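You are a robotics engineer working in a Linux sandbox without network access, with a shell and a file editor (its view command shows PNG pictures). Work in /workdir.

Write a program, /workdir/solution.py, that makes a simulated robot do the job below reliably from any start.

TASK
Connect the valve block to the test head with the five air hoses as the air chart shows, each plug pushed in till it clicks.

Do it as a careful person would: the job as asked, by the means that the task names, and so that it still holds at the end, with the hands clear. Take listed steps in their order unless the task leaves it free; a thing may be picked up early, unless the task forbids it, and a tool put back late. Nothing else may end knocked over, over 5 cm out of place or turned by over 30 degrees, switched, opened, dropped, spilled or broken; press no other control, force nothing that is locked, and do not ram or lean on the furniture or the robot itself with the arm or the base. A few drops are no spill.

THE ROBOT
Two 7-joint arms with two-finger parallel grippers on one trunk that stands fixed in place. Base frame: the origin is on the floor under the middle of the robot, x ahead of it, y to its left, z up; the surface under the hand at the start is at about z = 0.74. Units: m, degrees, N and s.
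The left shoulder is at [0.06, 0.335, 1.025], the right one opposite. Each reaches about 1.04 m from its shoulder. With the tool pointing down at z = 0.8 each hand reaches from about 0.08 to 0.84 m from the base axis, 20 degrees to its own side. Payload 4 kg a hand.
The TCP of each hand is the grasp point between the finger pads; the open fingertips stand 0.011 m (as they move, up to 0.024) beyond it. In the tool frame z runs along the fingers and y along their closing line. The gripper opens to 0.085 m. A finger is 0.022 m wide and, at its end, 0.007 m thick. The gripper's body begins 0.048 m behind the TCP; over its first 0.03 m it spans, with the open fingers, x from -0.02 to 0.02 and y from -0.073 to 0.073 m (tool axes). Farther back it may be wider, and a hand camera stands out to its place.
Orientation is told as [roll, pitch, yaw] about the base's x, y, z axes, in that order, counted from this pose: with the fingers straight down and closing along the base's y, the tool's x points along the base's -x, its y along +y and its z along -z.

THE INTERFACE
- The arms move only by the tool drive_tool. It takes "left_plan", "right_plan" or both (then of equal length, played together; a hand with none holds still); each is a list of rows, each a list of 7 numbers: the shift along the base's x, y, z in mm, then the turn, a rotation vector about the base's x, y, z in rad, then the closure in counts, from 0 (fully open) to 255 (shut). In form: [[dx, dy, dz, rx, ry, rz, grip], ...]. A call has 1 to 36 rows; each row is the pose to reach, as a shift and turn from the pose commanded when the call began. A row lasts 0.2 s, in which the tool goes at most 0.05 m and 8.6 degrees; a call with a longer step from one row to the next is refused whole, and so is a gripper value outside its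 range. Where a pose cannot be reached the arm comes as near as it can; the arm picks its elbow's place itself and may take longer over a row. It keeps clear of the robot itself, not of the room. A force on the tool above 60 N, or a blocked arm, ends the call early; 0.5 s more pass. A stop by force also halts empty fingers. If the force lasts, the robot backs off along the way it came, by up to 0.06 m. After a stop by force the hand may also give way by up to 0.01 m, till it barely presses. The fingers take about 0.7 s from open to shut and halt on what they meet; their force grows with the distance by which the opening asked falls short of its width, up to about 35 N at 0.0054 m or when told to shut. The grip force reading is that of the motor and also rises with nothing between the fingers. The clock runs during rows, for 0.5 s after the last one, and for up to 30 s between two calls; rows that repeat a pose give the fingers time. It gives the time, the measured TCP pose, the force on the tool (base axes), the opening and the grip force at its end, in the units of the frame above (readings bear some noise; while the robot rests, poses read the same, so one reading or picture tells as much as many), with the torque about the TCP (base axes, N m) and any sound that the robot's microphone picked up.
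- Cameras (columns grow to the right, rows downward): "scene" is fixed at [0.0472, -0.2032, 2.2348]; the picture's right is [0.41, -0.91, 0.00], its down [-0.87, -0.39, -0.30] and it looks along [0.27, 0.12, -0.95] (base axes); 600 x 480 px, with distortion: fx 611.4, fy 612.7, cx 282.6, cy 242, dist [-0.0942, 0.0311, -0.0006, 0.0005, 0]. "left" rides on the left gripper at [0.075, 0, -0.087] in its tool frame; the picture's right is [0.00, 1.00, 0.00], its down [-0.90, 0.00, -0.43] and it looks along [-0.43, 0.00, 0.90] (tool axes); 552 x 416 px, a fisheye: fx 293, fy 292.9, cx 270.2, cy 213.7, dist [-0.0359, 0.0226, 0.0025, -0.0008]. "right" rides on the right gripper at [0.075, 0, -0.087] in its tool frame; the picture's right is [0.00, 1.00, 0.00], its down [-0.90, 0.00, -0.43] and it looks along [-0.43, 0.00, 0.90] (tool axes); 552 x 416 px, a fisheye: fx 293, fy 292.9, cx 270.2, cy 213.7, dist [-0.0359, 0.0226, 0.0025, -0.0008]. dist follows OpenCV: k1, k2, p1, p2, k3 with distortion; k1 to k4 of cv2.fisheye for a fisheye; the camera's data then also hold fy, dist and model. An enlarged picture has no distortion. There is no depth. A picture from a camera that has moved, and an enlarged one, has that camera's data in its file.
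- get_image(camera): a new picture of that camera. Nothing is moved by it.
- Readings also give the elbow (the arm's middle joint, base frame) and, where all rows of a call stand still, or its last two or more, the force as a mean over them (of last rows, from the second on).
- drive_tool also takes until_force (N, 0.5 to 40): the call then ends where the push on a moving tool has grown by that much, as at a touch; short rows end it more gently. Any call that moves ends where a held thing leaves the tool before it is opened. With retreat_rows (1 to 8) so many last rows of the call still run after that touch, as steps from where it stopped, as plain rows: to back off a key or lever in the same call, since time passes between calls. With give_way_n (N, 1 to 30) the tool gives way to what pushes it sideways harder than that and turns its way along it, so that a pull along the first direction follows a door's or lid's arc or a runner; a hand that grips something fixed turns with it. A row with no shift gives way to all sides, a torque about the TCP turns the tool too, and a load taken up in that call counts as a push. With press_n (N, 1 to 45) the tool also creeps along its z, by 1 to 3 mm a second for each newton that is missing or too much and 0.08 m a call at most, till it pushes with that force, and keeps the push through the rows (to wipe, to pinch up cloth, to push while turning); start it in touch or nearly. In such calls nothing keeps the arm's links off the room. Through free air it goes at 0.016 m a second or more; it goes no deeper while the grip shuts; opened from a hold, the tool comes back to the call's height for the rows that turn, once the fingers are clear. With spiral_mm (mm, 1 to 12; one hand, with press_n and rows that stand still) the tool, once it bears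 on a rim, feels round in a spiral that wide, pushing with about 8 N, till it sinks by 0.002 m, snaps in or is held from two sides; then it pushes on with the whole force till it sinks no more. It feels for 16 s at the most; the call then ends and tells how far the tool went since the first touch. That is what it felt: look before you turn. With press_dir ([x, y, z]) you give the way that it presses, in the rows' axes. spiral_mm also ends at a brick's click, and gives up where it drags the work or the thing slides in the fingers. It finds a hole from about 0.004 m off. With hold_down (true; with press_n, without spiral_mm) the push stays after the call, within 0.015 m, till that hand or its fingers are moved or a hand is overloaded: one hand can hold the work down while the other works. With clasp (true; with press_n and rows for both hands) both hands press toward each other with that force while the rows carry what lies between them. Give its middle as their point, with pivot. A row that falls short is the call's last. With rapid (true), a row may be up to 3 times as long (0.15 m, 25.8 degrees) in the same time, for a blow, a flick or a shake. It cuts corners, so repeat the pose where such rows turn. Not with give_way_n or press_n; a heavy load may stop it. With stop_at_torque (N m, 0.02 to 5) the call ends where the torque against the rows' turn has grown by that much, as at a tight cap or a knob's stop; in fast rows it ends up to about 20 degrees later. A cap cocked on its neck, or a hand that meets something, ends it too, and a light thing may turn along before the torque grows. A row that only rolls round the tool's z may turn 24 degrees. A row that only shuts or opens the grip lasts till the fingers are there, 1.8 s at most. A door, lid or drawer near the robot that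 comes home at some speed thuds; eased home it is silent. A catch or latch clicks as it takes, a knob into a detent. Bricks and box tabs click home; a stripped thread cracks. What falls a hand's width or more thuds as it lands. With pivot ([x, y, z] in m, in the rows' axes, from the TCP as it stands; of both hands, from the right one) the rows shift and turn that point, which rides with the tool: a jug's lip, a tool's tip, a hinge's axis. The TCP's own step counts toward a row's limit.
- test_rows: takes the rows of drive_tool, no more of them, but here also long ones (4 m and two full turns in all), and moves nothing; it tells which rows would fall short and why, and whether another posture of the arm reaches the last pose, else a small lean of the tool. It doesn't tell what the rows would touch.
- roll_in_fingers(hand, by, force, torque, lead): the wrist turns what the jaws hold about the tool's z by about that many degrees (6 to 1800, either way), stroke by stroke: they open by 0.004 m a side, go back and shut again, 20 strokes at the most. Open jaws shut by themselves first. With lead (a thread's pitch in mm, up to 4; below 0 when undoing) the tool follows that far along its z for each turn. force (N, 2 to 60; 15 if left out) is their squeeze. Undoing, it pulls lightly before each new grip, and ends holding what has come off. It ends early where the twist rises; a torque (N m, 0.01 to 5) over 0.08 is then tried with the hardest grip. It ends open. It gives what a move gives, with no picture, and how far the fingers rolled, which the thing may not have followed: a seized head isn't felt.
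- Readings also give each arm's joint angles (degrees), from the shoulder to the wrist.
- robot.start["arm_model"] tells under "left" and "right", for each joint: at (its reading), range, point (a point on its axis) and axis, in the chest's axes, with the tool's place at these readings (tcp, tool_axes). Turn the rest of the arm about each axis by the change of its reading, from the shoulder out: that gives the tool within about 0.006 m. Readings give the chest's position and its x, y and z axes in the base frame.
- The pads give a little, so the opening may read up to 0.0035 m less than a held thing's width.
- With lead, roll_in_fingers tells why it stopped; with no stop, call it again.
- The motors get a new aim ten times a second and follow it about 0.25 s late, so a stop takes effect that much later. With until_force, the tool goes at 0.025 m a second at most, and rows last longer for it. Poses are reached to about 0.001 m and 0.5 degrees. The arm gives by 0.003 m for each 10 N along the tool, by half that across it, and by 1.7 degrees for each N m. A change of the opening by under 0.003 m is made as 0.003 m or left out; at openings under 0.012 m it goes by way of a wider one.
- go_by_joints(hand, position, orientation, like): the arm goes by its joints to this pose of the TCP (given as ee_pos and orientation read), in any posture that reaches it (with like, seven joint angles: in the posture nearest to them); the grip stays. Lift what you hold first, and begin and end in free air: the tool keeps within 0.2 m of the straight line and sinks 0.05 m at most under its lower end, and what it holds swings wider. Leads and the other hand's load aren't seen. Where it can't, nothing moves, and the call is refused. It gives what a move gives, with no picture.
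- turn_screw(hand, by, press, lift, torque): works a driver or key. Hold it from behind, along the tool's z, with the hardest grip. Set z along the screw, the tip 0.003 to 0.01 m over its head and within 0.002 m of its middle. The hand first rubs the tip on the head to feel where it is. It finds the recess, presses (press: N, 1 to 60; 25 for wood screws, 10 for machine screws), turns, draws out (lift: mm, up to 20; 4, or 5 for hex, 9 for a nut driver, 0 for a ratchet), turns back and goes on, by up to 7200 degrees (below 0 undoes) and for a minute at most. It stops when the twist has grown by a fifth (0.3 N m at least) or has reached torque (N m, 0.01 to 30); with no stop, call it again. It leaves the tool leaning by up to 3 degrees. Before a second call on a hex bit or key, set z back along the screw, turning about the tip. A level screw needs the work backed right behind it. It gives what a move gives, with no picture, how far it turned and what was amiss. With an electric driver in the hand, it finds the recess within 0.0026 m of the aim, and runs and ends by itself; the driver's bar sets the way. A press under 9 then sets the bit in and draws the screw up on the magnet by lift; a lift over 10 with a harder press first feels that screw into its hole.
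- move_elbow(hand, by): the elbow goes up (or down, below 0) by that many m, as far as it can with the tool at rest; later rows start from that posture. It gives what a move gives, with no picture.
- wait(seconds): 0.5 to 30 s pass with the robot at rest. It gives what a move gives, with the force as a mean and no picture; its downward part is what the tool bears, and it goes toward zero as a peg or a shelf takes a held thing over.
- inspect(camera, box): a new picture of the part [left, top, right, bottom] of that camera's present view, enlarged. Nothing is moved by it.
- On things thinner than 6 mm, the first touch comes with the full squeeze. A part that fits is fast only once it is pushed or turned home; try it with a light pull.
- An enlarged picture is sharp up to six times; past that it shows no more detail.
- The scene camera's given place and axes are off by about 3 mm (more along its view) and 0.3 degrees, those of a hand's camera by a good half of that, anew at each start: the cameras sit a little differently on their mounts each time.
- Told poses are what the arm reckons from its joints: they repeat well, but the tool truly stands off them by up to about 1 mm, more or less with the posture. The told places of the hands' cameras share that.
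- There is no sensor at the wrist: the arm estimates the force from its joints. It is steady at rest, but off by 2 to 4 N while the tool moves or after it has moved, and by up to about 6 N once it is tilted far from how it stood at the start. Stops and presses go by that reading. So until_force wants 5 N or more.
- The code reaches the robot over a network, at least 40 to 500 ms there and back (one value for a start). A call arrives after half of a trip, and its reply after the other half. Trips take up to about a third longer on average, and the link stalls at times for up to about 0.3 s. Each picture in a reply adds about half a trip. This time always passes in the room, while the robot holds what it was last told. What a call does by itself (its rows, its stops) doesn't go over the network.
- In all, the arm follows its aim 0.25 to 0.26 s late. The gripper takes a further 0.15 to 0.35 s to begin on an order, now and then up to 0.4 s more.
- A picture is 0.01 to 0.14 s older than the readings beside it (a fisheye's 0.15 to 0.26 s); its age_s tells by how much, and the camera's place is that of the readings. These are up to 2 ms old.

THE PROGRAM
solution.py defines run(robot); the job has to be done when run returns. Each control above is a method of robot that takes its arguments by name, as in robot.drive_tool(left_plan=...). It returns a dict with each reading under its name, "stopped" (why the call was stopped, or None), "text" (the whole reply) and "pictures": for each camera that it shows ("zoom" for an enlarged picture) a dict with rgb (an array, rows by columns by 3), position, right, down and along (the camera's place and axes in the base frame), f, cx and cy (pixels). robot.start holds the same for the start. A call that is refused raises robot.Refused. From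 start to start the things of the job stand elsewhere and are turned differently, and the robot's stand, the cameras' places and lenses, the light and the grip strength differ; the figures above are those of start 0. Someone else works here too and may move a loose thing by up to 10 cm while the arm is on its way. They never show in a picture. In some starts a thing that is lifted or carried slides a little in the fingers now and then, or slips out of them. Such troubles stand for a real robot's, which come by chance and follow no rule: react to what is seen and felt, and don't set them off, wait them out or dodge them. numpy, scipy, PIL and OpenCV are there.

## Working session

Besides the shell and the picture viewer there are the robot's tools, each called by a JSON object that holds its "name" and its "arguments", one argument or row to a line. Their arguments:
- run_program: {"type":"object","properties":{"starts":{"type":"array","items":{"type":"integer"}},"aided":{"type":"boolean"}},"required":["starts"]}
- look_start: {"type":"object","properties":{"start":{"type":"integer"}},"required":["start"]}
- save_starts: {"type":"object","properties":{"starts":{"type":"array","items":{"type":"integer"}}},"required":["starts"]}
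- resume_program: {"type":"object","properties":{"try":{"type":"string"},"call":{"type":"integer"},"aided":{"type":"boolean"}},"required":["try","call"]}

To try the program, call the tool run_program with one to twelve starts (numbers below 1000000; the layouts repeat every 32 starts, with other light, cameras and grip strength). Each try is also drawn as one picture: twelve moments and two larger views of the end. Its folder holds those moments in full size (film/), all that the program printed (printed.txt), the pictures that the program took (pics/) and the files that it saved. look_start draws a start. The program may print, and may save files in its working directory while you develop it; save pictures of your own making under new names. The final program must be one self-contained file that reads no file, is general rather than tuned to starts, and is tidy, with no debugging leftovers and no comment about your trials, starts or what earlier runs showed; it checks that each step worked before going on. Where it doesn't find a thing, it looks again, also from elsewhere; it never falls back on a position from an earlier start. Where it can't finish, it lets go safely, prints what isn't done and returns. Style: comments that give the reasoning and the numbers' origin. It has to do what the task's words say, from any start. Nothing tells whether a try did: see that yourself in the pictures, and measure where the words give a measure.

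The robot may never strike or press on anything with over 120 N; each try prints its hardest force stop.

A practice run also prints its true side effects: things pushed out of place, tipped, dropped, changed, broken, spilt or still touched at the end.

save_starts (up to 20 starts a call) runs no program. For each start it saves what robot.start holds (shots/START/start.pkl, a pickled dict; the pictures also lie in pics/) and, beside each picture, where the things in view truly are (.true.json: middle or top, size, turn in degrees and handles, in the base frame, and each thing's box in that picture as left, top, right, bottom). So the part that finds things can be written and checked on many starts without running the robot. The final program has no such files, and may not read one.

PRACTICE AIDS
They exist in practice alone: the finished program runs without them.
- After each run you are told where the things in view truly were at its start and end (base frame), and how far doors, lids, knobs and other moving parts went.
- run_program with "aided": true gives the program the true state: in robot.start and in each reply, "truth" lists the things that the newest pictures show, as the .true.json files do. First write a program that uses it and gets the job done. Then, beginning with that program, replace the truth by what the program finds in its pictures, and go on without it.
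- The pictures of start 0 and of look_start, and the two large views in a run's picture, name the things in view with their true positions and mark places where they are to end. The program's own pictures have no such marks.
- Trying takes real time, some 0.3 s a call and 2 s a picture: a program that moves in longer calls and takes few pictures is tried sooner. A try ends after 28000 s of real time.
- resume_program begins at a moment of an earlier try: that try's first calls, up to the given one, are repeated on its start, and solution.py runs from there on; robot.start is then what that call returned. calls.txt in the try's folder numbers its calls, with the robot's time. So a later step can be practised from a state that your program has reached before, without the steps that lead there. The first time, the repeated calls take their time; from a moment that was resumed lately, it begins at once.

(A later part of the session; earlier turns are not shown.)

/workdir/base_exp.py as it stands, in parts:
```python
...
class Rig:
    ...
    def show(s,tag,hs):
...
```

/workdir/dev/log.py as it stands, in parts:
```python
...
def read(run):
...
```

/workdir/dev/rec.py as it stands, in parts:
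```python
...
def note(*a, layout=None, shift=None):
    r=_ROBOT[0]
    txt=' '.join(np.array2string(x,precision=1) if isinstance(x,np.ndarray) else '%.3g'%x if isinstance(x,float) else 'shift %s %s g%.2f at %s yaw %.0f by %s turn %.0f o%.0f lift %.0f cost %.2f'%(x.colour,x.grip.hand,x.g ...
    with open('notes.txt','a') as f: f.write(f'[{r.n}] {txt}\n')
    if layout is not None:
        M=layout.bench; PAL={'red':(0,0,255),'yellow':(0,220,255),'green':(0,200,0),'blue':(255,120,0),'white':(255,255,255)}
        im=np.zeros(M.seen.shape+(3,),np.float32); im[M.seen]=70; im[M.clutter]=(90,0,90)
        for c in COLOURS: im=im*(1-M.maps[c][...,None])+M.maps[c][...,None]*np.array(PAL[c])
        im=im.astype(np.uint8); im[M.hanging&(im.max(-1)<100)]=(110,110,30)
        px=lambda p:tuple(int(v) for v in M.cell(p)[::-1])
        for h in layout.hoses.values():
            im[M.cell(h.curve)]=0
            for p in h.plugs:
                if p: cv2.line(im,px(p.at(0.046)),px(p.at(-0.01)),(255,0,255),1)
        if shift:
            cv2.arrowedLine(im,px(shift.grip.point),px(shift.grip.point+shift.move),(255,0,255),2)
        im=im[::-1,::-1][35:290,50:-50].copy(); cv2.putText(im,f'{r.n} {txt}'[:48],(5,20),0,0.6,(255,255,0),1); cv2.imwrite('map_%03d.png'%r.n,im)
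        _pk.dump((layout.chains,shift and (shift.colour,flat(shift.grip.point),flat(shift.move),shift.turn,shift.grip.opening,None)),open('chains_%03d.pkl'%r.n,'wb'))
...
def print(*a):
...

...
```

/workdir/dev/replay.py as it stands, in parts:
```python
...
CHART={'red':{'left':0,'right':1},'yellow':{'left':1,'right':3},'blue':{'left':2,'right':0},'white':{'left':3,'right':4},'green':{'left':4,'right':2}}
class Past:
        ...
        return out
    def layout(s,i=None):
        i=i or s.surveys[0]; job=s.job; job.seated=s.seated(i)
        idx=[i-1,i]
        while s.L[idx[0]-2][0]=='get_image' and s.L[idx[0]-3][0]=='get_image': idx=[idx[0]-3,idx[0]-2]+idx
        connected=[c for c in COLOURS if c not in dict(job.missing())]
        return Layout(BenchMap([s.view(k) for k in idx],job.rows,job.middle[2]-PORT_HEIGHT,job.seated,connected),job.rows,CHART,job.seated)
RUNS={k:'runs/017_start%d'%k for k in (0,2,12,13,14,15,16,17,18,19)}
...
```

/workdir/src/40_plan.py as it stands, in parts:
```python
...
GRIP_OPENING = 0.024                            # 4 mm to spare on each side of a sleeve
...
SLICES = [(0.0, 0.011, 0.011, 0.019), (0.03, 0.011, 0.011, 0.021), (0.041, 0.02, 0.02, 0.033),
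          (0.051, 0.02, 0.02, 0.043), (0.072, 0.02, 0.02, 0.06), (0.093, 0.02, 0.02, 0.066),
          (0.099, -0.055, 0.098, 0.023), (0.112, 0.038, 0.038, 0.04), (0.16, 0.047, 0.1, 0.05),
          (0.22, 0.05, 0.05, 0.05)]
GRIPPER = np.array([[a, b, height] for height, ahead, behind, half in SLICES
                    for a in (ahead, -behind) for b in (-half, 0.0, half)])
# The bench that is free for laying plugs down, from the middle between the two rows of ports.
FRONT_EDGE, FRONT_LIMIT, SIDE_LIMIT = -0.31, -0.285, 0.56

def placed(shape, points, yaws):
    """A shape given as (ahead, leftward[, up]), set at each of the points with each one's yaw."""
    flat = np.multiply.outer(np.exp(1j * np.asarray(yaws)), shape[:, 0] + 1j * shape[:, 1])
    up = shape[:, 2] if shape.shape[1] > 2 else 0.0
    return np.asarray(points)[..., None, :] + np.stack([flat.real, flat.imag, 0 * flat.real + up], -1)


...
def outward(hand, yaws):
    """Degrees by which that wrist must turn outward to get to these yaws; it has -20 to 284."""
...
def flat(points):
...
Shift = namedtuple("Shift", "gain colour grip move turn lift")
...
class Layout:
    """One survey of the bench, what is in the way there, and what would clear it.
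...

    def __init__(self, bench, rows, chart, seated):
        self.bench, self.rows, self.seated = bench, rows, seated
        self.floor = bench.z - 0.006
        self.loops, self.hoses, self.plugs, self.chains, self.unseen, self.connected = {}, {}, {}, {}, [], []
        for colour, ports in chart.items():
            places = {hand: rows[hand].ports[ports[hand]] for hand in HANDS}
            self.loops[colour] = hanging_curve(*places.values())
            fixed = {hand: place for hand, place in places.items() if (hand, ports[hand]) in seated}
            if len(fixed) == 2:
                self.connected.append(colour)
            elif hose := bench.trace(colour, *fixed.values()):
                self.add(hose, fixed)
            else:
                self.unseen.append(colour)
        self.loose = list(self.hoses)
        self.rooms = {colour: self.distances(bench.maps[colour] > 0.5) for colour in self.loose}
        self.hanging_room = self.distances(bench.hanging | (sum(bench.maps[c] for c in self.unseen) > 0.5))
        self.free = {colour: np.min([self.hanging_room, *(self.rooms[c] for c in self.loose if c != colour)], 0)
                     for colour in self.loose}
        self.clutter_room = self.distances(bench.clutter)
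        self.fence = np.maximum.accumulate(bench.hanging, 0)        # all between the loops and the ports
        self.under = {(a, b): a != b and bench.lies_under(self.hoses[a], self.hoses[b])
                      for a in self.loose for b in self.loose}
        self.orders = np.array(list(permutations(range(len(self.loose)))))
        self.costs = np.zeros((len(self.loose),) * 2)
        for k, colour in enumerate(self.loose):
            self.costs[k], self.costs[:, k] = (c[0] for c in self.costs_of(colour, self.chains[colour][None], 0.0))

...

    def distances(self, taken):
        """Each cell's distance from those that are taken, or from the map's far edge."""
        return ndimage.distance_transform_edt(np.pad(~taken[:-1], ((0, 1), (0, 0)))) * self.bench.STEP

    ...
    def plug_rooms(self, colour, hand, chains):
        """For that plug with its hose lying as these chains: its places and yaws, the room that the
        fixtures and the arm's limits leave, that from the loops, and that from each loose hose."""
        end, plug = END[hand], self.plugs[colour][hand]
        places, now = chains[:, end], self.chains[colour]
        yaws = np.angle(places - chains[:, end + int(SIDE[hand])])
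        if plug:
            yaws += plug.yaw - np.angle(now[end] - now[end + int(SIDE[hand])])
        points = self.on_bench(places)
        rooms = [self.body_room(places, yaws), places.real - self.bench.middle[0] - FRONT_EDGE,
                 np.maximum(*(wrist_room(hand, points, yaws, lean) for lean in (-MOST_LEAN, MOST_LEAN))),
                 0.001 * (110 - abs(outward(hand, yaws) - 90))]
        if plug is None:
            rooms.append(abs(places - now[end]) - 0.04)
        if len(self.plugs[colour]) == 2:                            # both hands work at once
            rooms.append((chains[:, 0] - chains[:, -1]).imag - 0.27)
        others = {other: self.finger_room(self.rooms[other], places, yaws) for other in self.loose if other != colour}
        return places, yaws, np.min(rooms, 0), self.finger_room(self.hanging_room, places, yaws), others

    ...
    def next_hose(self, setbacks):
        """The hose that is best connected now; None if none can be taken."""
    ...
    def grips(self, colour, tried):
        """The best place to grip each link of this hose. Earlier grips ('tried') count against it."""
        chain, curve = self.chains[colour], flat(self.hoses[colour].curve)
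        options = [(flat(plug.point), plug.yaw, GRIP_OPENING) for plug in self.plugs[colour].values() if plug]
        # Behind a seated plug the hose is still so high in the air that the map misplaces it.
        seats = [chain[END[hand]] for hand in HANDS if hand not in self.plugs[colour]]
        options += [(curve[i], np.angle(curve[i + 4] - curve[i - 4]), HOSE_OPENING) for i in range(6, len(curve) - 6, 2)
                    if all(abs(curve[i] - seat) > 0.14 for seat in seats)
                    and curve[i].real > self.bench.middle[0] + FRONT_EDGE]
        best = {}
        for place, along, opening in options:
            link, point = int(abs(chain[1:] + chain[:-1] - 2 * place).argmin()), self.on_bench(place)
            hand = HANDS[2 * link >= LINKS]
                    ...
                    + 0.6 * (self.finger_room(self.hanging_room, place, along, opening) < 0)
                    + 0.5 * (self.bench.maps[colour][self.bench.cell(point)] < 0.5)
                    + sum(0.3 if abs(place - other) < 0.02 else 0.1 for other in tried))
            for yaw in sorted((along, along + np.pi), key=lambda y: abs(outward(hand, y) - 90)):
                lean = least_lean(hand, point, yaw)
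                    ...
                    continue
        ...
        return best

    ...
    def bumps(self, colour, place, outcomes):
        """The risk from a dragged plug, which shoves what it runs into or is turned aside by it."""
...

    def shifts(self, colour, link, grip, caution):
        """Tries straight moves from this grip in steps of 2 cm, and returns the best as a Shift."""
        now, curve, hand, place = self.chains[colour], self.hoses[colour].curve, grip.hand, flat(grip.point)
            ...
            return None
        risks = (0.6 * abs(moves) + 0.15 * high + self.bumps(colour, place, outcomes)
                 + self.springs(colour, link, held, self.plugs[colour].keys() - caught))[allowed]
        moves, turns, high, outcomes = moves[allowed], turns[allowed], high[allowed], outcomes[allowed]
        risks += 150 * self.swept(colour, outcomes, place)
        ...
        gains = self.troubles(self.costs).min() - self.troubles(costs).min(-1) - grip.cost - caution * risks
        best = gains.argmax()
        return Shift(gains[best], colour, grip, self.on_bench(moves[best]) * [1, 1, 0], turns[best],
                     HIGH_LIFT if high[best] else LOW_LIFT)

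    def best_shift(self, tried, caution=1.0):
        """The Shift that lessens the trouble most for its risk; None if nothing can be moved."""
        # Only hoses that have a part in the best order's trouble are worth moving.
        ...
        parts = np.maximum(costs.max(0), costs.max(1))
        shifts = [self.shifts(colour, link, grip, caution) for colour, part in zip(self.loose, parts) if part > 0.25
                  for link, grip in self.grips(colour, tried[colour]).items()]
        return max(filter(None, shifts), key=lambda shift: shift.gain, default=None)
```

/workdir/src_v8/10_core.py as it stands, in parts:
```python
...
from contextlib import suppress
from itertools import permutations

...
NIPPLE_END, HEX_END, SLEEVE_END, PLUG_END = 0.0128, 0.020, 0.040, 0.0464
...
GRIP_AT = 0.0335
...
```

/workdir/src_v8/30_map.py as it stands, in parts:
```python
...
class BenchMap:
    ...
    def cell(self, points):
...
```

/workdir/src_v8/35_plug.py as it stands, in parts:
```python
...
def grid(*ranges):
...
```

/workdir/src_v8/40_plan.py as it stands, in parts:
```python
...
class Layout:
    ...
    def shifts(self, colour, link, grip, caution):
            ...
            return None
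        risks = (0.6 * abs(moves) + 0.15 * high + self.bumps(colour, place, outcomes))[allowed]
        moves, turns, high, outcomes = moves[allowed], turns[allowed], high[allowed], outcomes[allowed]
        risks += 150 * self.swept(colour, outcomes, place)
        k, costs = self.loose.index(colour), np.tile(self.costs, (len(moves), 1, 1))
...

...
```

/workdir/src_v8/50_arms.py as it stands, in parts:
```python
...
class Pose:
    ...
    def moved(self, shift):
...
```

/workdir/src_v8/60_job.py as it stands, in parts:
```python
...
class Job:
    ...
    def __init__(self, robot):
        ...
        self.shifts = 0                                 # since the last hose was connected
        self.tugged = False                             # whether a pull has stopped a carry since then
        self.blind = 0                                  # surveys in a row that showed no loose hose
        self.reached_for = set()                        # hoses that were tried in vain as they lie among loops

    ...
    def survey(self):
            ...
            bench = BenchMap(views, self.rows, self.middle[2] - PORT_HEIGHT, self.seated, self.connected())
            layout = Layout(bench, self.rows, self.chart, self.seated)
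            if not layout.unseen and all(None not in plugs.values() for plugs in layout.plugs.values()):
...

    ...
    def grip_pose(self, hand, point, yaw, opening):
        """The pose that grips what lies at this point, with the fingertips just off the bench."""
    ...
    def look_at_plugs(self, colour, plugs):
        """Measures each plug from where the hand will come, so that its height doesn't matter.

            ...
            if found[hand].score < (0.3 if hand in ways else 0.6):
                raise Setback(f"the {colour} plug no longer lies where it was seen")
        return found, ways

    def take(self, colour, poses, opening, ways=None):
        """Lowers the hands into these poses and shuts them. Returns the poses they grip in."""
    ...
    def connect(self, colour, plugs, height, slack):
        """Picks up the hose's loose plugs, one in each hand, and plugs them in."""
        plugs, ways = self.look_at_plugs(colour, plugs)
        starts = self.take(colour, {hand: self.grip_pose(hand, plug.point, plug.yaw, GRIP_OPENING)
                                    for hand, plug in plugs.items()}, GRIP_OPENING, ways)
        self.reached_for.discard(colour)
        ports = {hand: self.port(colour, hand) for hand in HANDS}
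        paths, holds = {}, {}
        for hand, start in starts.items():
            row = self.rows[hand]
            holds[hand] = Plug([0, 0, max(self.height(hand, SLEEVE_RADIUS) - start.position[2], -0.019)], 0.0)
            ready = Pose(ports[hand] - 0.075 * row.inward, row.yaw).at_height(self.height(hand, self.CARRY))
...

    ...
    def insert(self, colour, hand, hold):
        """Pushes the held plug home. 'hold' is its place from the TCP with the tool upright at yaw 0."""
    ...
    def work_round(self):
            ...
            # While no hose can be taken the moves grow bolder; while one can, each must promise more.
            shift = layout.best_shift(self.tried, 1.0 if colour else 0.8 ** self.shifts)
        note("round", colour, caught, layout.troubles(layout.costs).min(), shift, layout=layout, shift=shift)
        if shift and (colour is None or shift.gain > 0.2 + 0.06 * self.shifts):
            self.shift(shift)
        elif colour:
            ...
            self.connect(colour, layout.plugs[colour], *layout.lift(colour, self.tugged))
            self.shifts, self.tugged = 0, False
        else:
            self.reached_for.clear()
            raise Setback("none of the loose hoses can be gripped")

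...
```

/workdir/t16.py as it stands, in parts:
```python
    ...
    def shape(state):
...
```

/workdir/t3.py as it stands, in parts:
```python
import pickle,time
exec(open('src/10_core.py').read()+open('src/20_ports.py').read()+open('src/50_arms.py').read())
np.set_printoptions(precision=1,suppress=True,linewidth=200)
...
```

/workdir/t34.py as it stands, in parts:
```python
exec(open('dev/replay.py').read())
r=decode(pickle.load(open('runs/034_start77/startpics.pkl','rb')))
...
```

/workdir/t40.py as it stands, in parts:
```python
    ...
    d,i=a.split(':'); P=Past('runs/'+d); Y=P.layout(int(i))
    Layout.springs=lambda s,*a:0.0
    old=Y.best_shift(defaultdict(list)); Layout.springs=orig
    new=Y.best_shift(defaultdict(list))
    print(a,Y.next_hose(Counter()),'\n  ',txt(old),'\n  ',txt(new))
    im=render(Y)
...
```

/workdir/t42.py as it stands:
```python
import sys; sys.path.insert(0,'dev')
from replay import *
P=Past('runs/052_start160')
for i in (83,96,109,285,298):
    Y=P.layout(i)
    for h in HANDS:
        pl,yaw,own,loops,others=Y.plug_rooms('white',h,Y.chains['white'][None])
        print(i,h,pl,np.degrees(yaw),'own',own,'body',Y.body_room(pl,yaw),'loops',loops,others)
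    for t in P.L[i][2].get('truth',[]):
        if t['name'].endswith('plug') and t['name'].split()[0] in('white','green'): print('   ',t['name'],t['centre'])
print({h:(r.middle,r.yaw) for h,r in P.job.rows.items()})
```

View /workdir/view/a.png

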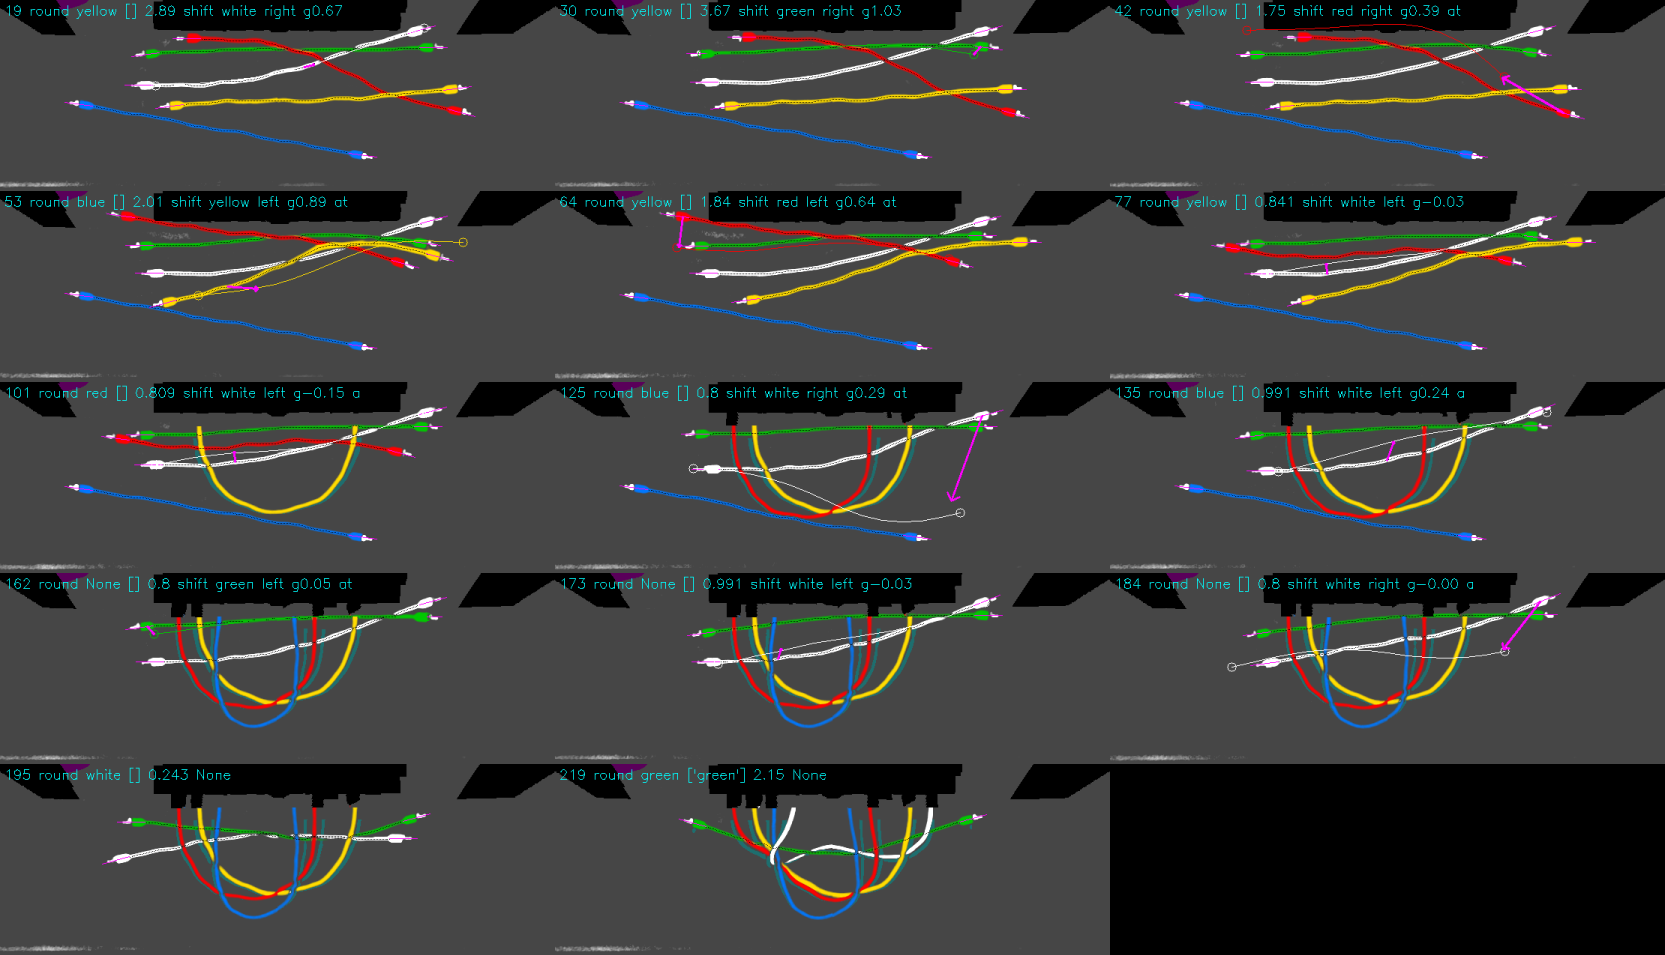

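```bash
cd /workdir && python - <<'EOF'
def edit(p,pairs):
    s=open(p).read()
    for a,b in pairs:
        assert a in s,(p,a)
        s=s.replace(a,b)
    open(p,'w').write(s)
open('dev/edit.py','w').write('''def edit(p,pairs):
    s=open(p).read()
    for a,b in pairs:
        assert a in s,(p,a)
        s=s.replace(a,b)
    open(p,'w').write(s)
''')
edit('src/40_plan.py',[('''GRIPPER = np.array([[a, b, height] for height, ahead, behind, half in SLICES
                    for a in (ahead, -behind) for b in (-half, 0.0, half)])
''','''# Points on its outline, so close together that no fixture's corner gets in between them.
GRIPPER = np.vstack([grid([ahead, -behind], np.linspace(-half, half, 2 + int(half / 0.006)), [height])
                     for height, ahead, behind, half in SLICES])
# Points on a plug's nipple and hex, from where it is gripped.
STEEL = np.vstack([grid(GRIP_AT - np.arange(0.0, NIPPLE_END, 0.001), 0.001 * np.arange(-3, 4)),
                   grid(GRIP_AT - np.arange(NIPPLE_END, HEX_END, 0.001), 0.001 * np.arange(-6, 7))])
'''),('''    def __init__(self, bench, rows, chart, seated):
        self.bench, self.rows, self.seated = bench, rows, seated
''','''    def __init__(self, bench, rows, chart, seated, missed):
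        self.bench, self.rows, self.seated = bench, rows, seated
        # Where a grip on a plug has failed twice, something is in the way that the map doesn't show.
        self.shunned = [a for a, b in combinations(missed, 2) if abs(a - b) < 0.015]
'''),('''self.rooms = {colour: self.distances(bench.maps[colour] > 0.5) for colour in self.loose}''','''self.rooms = {colour: self.distances(self.covered(colour)) for colour in self.loose}'''),
('''    def distances(self, taken):''','''    def covered(self, colour):
        """The cells that this hose takes, with its plugs' steel ends, which have no colour."""
        taken = self.bench.maps[colour] > 0.5
        for plug in filter(None, self.plugs[colour].values()):
            taken[self.bench.cell(placed(STEEL, plug.point, plug.yaw))] = True
        return taken

    def distances(self, taken):'''),
('''                 0.001 * (110 - abs(outward(hand, yaws) - 90))]
''','''                 0.001 * (110 - abs(outward(hand, yaws) - 90)), *(abs(places - spot) - 0.02 for spot in self.shunned)]
'''),
('''                    + 0.5 * (self.bench.maps[colour][self.bench.cell(point)] < 0.5)
''','''                    + 0.5 * (self.bench.maps[colour][self.bench.cell(point)] < 0.5)
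                    + 0.6 * any(abs(place - spot) < 0.02 for spot in self.shunned)
'''),
('''    def shifts(self, colour, link, grip, caution):
        """Tries straight moves from this grip in steps of 2 cm, and returns the best as a Shift."""''','''    def shifts(self, colour, link, grip, caution, least):
        """Tries straight moves from this grip in steps of 2 cm; the best that gains over 'least', or None."""'''),
('''        risks = (0.6 * abs(moves) + 0.15 * high + self.bumps(colour, place, outcomes)
                 + self.springs(colour, link, held, self.plugs[colour].keys() - caught))[allowed]
''','''        risks = (0.6 * abs(moves) + 0.15 * high + self.bumps(colour, place, outcomes))[allowed]
        springs = self.springs(colour, link, held, self.plugs[colour].keys() - caught)[allowed]
'''),
('''        best = gains.argmax()
        return Shift(''','''        if gains.max() <= least:
            return None
        # A hose seldom springs, so that only decides among the moves that are worth making.
        gains = np.where(gains > least, gains - springs, -np.inf)
        best = gains.argmax()
        return Shift('''),
('''    def best_shift(self, tried, caution=1.0):
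        """The Shift that lessens the trouble most for its risk; None if nothing can be moved."""''','''    def best_shift(self, tried, caution, least):
        """The Shift that lessens the trouble most for its risk; None if none gains over 'least'."""'''),
('''        shifts = [self.shifts(colour, link, grip, caution) for colour, part in zip(self.loose, parts) if part > 0.25
                  for link, grip in self.grips(colour, tried[colour]).items()]''','''        shifts = [self.shifts(colour, link, grip, caution, least) for colour, part in zip(self.loose, parts)
                  if part > 0.25 for link, grip in self.grips(colour, tried[colour]).items()]''')])
edit('src/10_core.py',[('from itertools import permutations','from itertools import combinations, permutations')])
edit('src/60_job.py',[('''        self.tugged = False                             # whether a pull has stopped a carry since then
''','''        self.tugged = False                             # whether a pull has stopped a carry since then
        self.missed = []                                # where grips on plugs have failed since then
'''),("Layout(bench, self.rows, self.chart, self.seated)","Layout(bench, self.rows, self.chart, self.seated, self.missed)"),
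('''f"the {colour} plug no longer lies where it was seen"''','''f"the {colour} hose's {hand} plug no longer lies where it was seen"'''),
('''        plugs, ways = self.look_at_plugs(colour, plugs)
        starts = self.take(colour, {hand: self.grip_pose(hand, plug.point, plug.yaw, GRIP_OPENING)
                                    for hand, plug in plugs.items()}, GRIP_OPENING, ways)
''','''        try:
            plugs, ways = self.look_at_plugs(colour, plugs)
            starts = self.take(colour, {hand: self.grip_pose(hand, plug.point, plug.yaw, GRIP_OPENING)
                                        for hand, plug in plugs.items()}, GRIP_OPENING, ways)
        except Setback as trouble:
            named = [hand for hand in plugs if hand in str(trouble)]
            self.missed += [flat(plugs[hand].point) for hand in named or plugs]
            raise
'''),('''            shift = layout.best_shift(self.tried, 1.0 if colour else 0.8 ** self.shifts)
''','''            caution, least = (1.0, 0.2 + 0.06 * self.shifts) if colour else (0.8 ** self.shifts, -np.inf)
            shift = layout.best_shift(self.tried, caution, least)
'''),('''        if shift and (colour is None or shift.gain > 0.2 + 0.06 * self.shifts):
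''','''        if shift:
'''),('''            self.shifts, self.tugged = 0, False
''','''            self.shifts, self.tugged, self.missed = 0, False, []
'''),('''            self.reached_for.clear()
            raise''','''            self.reached_for, self.missed = set(), []
            raise''')])
edit('dev/replay.py',[("job.rows,CHART,job.seated)","job.rows,CHART,job.seated,missed)"),("def layout(s,i=None):","def layout(s,i=None,missed=()):")])
edit('t40.py',[("Layout.springs=lambda s,*a:0.0","Layout.springs=lambda s,c,l,held,h:np.zeros(held.shape[:2]); nx=Y.next_hose(Counter()); arg=(1.0,0.2) if nx else (1.0,-np.inf); import time; t0=time.time()"),("best_shift(defaultdict(list))","best_shift(defaultdict(list),*arg)"),("print(a,Y.next_hose(Counter())","print(a,nx,'%.1fs'%((time.time()-t0)/2)")])
EOF
./build.sh && python t40.py 049_start29:17 041_start107:28 031_start43:30 045_start135:17 032_start49:46 042_start113:43 052_start160:83 052_start160:285 && python t42.py | grep -v "hose plug"
```

```text
049_start29:17 blue 4.5s 
   green right g1.78 at [ 0.49  -0.141] yaw -62 by [-0.037 -0.071] turn -16 o17 
   green left g1.60 at [0.44  0.087] yaw 83 by [-0.02   0.139] turn 0 o17
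041_start107:28 yellow 3.0s 
   blue left g0.68 at [ 0.447 -0.027] yaw 42 by [-0.005  0.04 ] turn -8 o17 
   blue right g0.15 at [ 0.33  -0.237] yaw -102 by [ 0.068 -0.073] turn 0 o17
031_start43:30 yellow 2.8s 
   blue left g0.69 at [ 0.451 -0.025] yaw 47 by [0.005 0.019] turn 4 o17 
   blue right g0.30 at [ 0.334 -0.252] yaw -103 by [ 0.066 -0.075] turn 0 o17
045_start135:17 blue 5.1s 
   white right g1.12 at [ 0.552 -0.113] yaw -67 by [-0.021 -0.034] turn -8 o17 
   white left g1.09 at [0.477 0.295] yaw 94 by [ 0.033 -0.094] turn 20 o17
032_start49:46 red 1.6s 
   blue left g0.44 at [ 0.455 -0.123] yaw 31 by [-0.171 -0.103] turn 40 o17 
   blue left g-0.16 at [ 0.455 -0.123] yaw 31 by [-0.171 -0.103] turn 40 o17
042_start113:43 red 1.6s 
   blue left g0.26 at [ 0.415 -0.17 ] yaw 42 by [-0.136  0.032] turn 28 o17 
   blue left g-0.34 at [ 0.415 -0.17 ] yaw 42 by [-0.136  0.032] turn 28 o17
052_start160:83 white 0.0s 
   None 
   None
052_start160:285 None 4.3s 
   white right g0.79 at [ 0.479 -0.393] yaw 308 by [-0.003  0.02 ] turn -4 o24 
   white right g0.74 at [ 0.389 -0.256] yaw -67 by [0.003 0.02 ] turn -4 o17
83 left [0.451+0.167j] [60.] own [0.003] body [0.003] loops [0.029] {'red': array([0.017]), 'blue': array([0.139]), 'green': array([0.105])}
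83 right [0.506-0.316j] [315.] own [0.003] body [0.003] loops [0.082] {'red': array([0.12]), 'blue': array([0.12]), 'green': array([0.12])}
96 left [0.451+0.165j] [60.] own [0.002] body [0.002] loops [0.027] {'red': array([0.018]), 'blue': array([0.14]), 'green': array([0.105])}
96 right [0.506-0.315j] [315.] own [0.001] body [0.001] loops [0.08] {'red': array([0.12]), 'blue': array([0.12]), 'green': array([0.12])}
109 left [0.449+0.164j] [60.] own [0.004] body [0.004] loops [0.026] {'red': array([0.017]), 'blue': array([0.139]), 'green': array([0.103])}
109 right [0.505-0.315j] [307.5] own [0.] body [0.] loops [0.079] {'red': array([0.12]), 'blue': array([0.12]), 'green': array([0.12])}
285 left [0.293+0.117j] [112.5] own [0.073] body [0.123] loops [0.035] {'green': array([-0.002])}
285 right [0.479-0.393j] [307.5] own [0.063] body [0.063] loops [0.146] {'green': array([0.049])}
298 left [0.295+0.117j] [112.5] own [0.074] body [0.121] loops [0.033] {'green': array([-0.003])}
298 right [0.481-0.393j] [307.5] own [0.062] body [0.062] loops [0.144] {'green': array([0.05])}
{'left': (array([0.529, 0.08 , 0.792]), -0.0007304458649343399), 'right': (array([ 0.531, -0.179,  0.793]), -0.003385149863871399)}
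```

View /workdir/view/m.png

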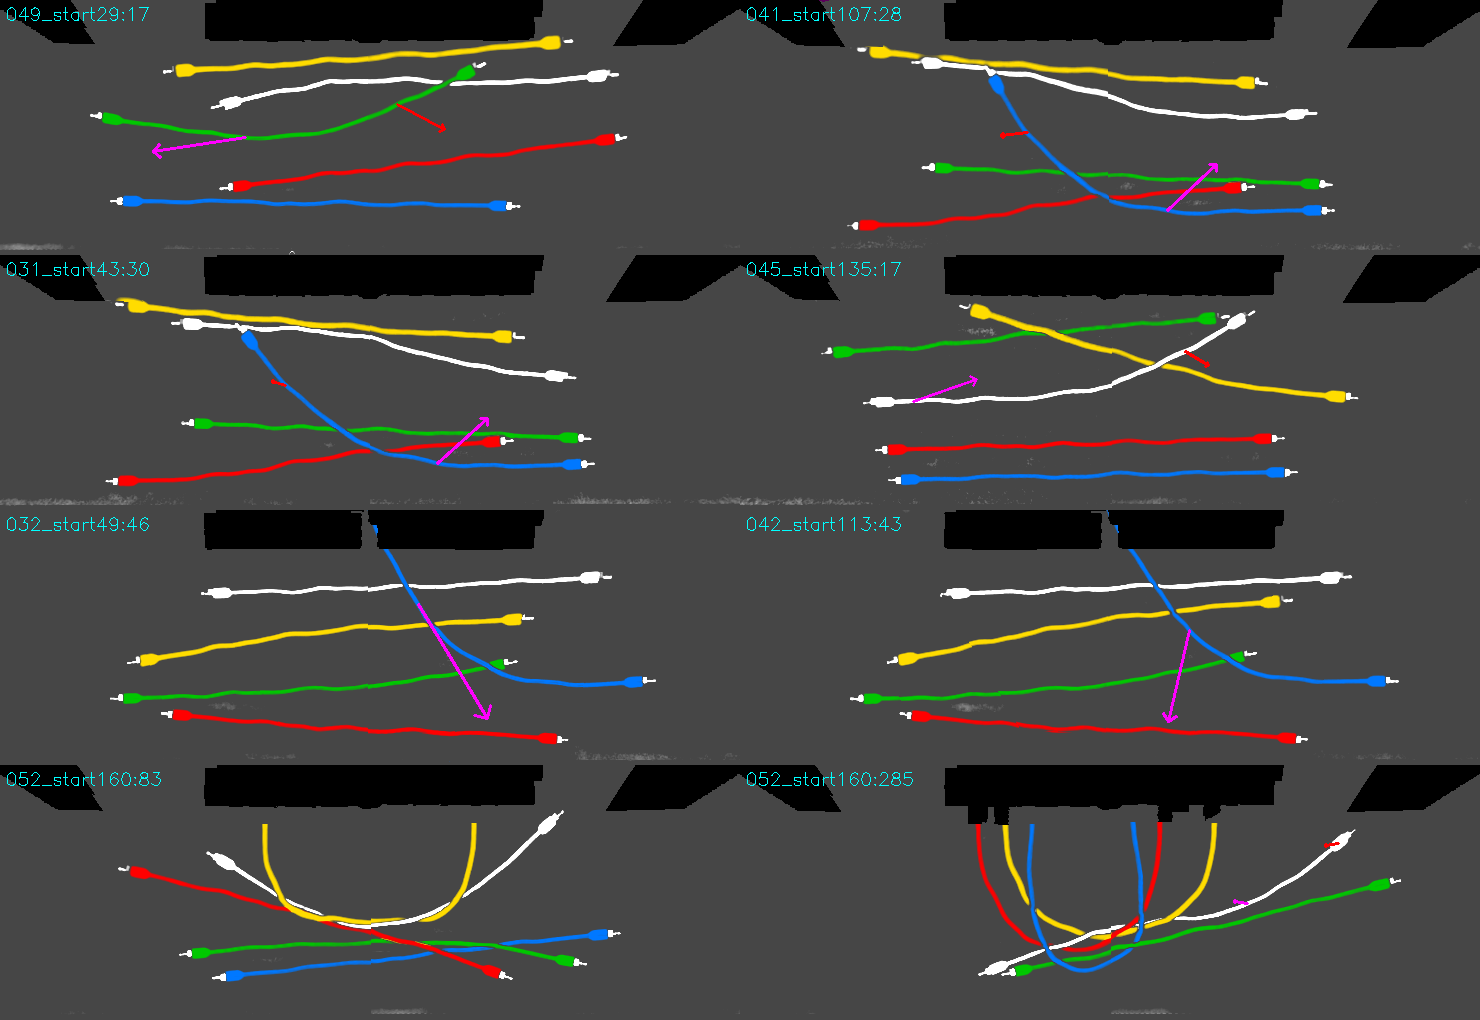

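```bash
cd /workdir && python - <<'EOF'
import sys; sys.path.insert(0,'dev')
from edit import edit
edit('src/40_plan.py',[('''# Points on its outline, so close together that no fixture's corner gets in between them.
GRIPPER = np.vstack([grid([ahead, -behind], np.linspace(-half, half, 2 + int(half / 0.006)), [height])
                     for height, ahead, behind, half in SLICES])
''',''),('''def placed(shape, points, yaws):''','''def outline(height, ahead, behind, half):
    """Points round a slice, so close together that no fixture's corner gets in between them."""
    along, across = (np.linspace(low, high, 2 + int((high - low) / 0.015))
                     for low, high in ((-behind, ahead), (-half, half)))
    return np.vstack([grid(along[[0, -1]], across, [height]), grid(along[1:-1], across[[0, -1]], [height])])


GRIPPER = np.vstack([outline(*part) for part in SLICES])


def placed(shape, points, yaws):''')])
EOF
./build.sh && python t42.py | grep -v "hose plug" | head -6; python -c "
import sys; sys.path.insert(0,'dev')
from replay import *
print(GRIPPER.shape)"; python t40.py 049_start29:17 041_start107:28 032_start49:46 042_start113:43 052_start160:83 052_start160:19
```

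```text
83 left [0.451+0.167j] [60.] own [0.003] body [0.003] loops [0.029] {'red': array([0.017]), 'blue': array([0.139]), 'green': array([0.105])}
83 right [0.506-0.316j] [315.] own [-0.004] body [-0.004] loops [0.082] {'red': array([0.12]), 'blue': array([0.12]), 'green': array([0.12])}
96 left [0.451+0.165j] [60.] own [0.002] body [0.002] loops [0.027] {'red': array([0.018]), 'blue': array([0.14]), 'green': array([0.105])}
96 right [0.506-0.315j] [315.] own [-0.004] body [-0.004] loops [0.08] {'red': array([0.12]), 'blue': array([0.12]), 'green': array([0.12])}
109 left [0.449+0.164j] [60.] own [0.004] body [0.004] loops [0.026] {'red': array([0.017]), 'blue': array([0.139]), 'green': array([0.103])}
109 right [0.505-0.315j] [307.5] own [-0.004] body [-0.004] loops [0.079] {'red': array([0.12]), 'blue': array([0.12]), 'green': array([0.12])}
(202, 3)
049_start29:17 blue 5.3s 
   green right g1.78 at [ 0.49  -0.141] yaw -62 by [-0.037 -0.071] turn -16 o17 
   green left g1.60 at [0.44  0.087] yaw 83 by [-0.02   0.139] turn 0 o17
041_start107:28 yellow 3.4s 
   blue left g0.68 at [ 0.447 -0.027] yaw 42 by [-0.005  0.04 ] turn -8 o17 
   blue right g0.15 at [ 0.33  -0.237] yaw -102 by [ 0.068 -0.073] turn 0 o17
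032_start49:46 red 1.8s 
   blue left g0.44 at [ 0.455 -0.123] yaw 31 by [-0.171 -0.103] turn 40 o17 
   blue left g-0.16 at [ 0.455 -0.123] yaw 31 by [-0.171 -0.103] turn 40 o17
042_start113:43 red 1.9s 
   blue left g0.25 at [ 0.415 -0.17 ] yaw 42 by [-0.136  0.032] turn 28 o17 
   blue left g-0.35 at [ 0.415 -0.17 ] yaw 42 by [-0.136  0.032] turn 28 o17
052_start160:83 green 2.1s 
   white right g0.98 at [ 0.365 -0.115] yaw -74 by [ 0.038 -0.013] turn -8 o17 
   white right g0.55 at [ 0.365 -0.115] yaw -74 by [ 0.038 -0.013] turn -8 o17
052_start160:19 blue 7.8s 
   yellow left g1.33 at [0.484 0.294] yaw 98 by [-0.01  -0.079] turn 16 o24 
   yellow left g1.33 at [0.484 0.294] yaw 98 by [-0.01  -0.079] turn 16 o24
```

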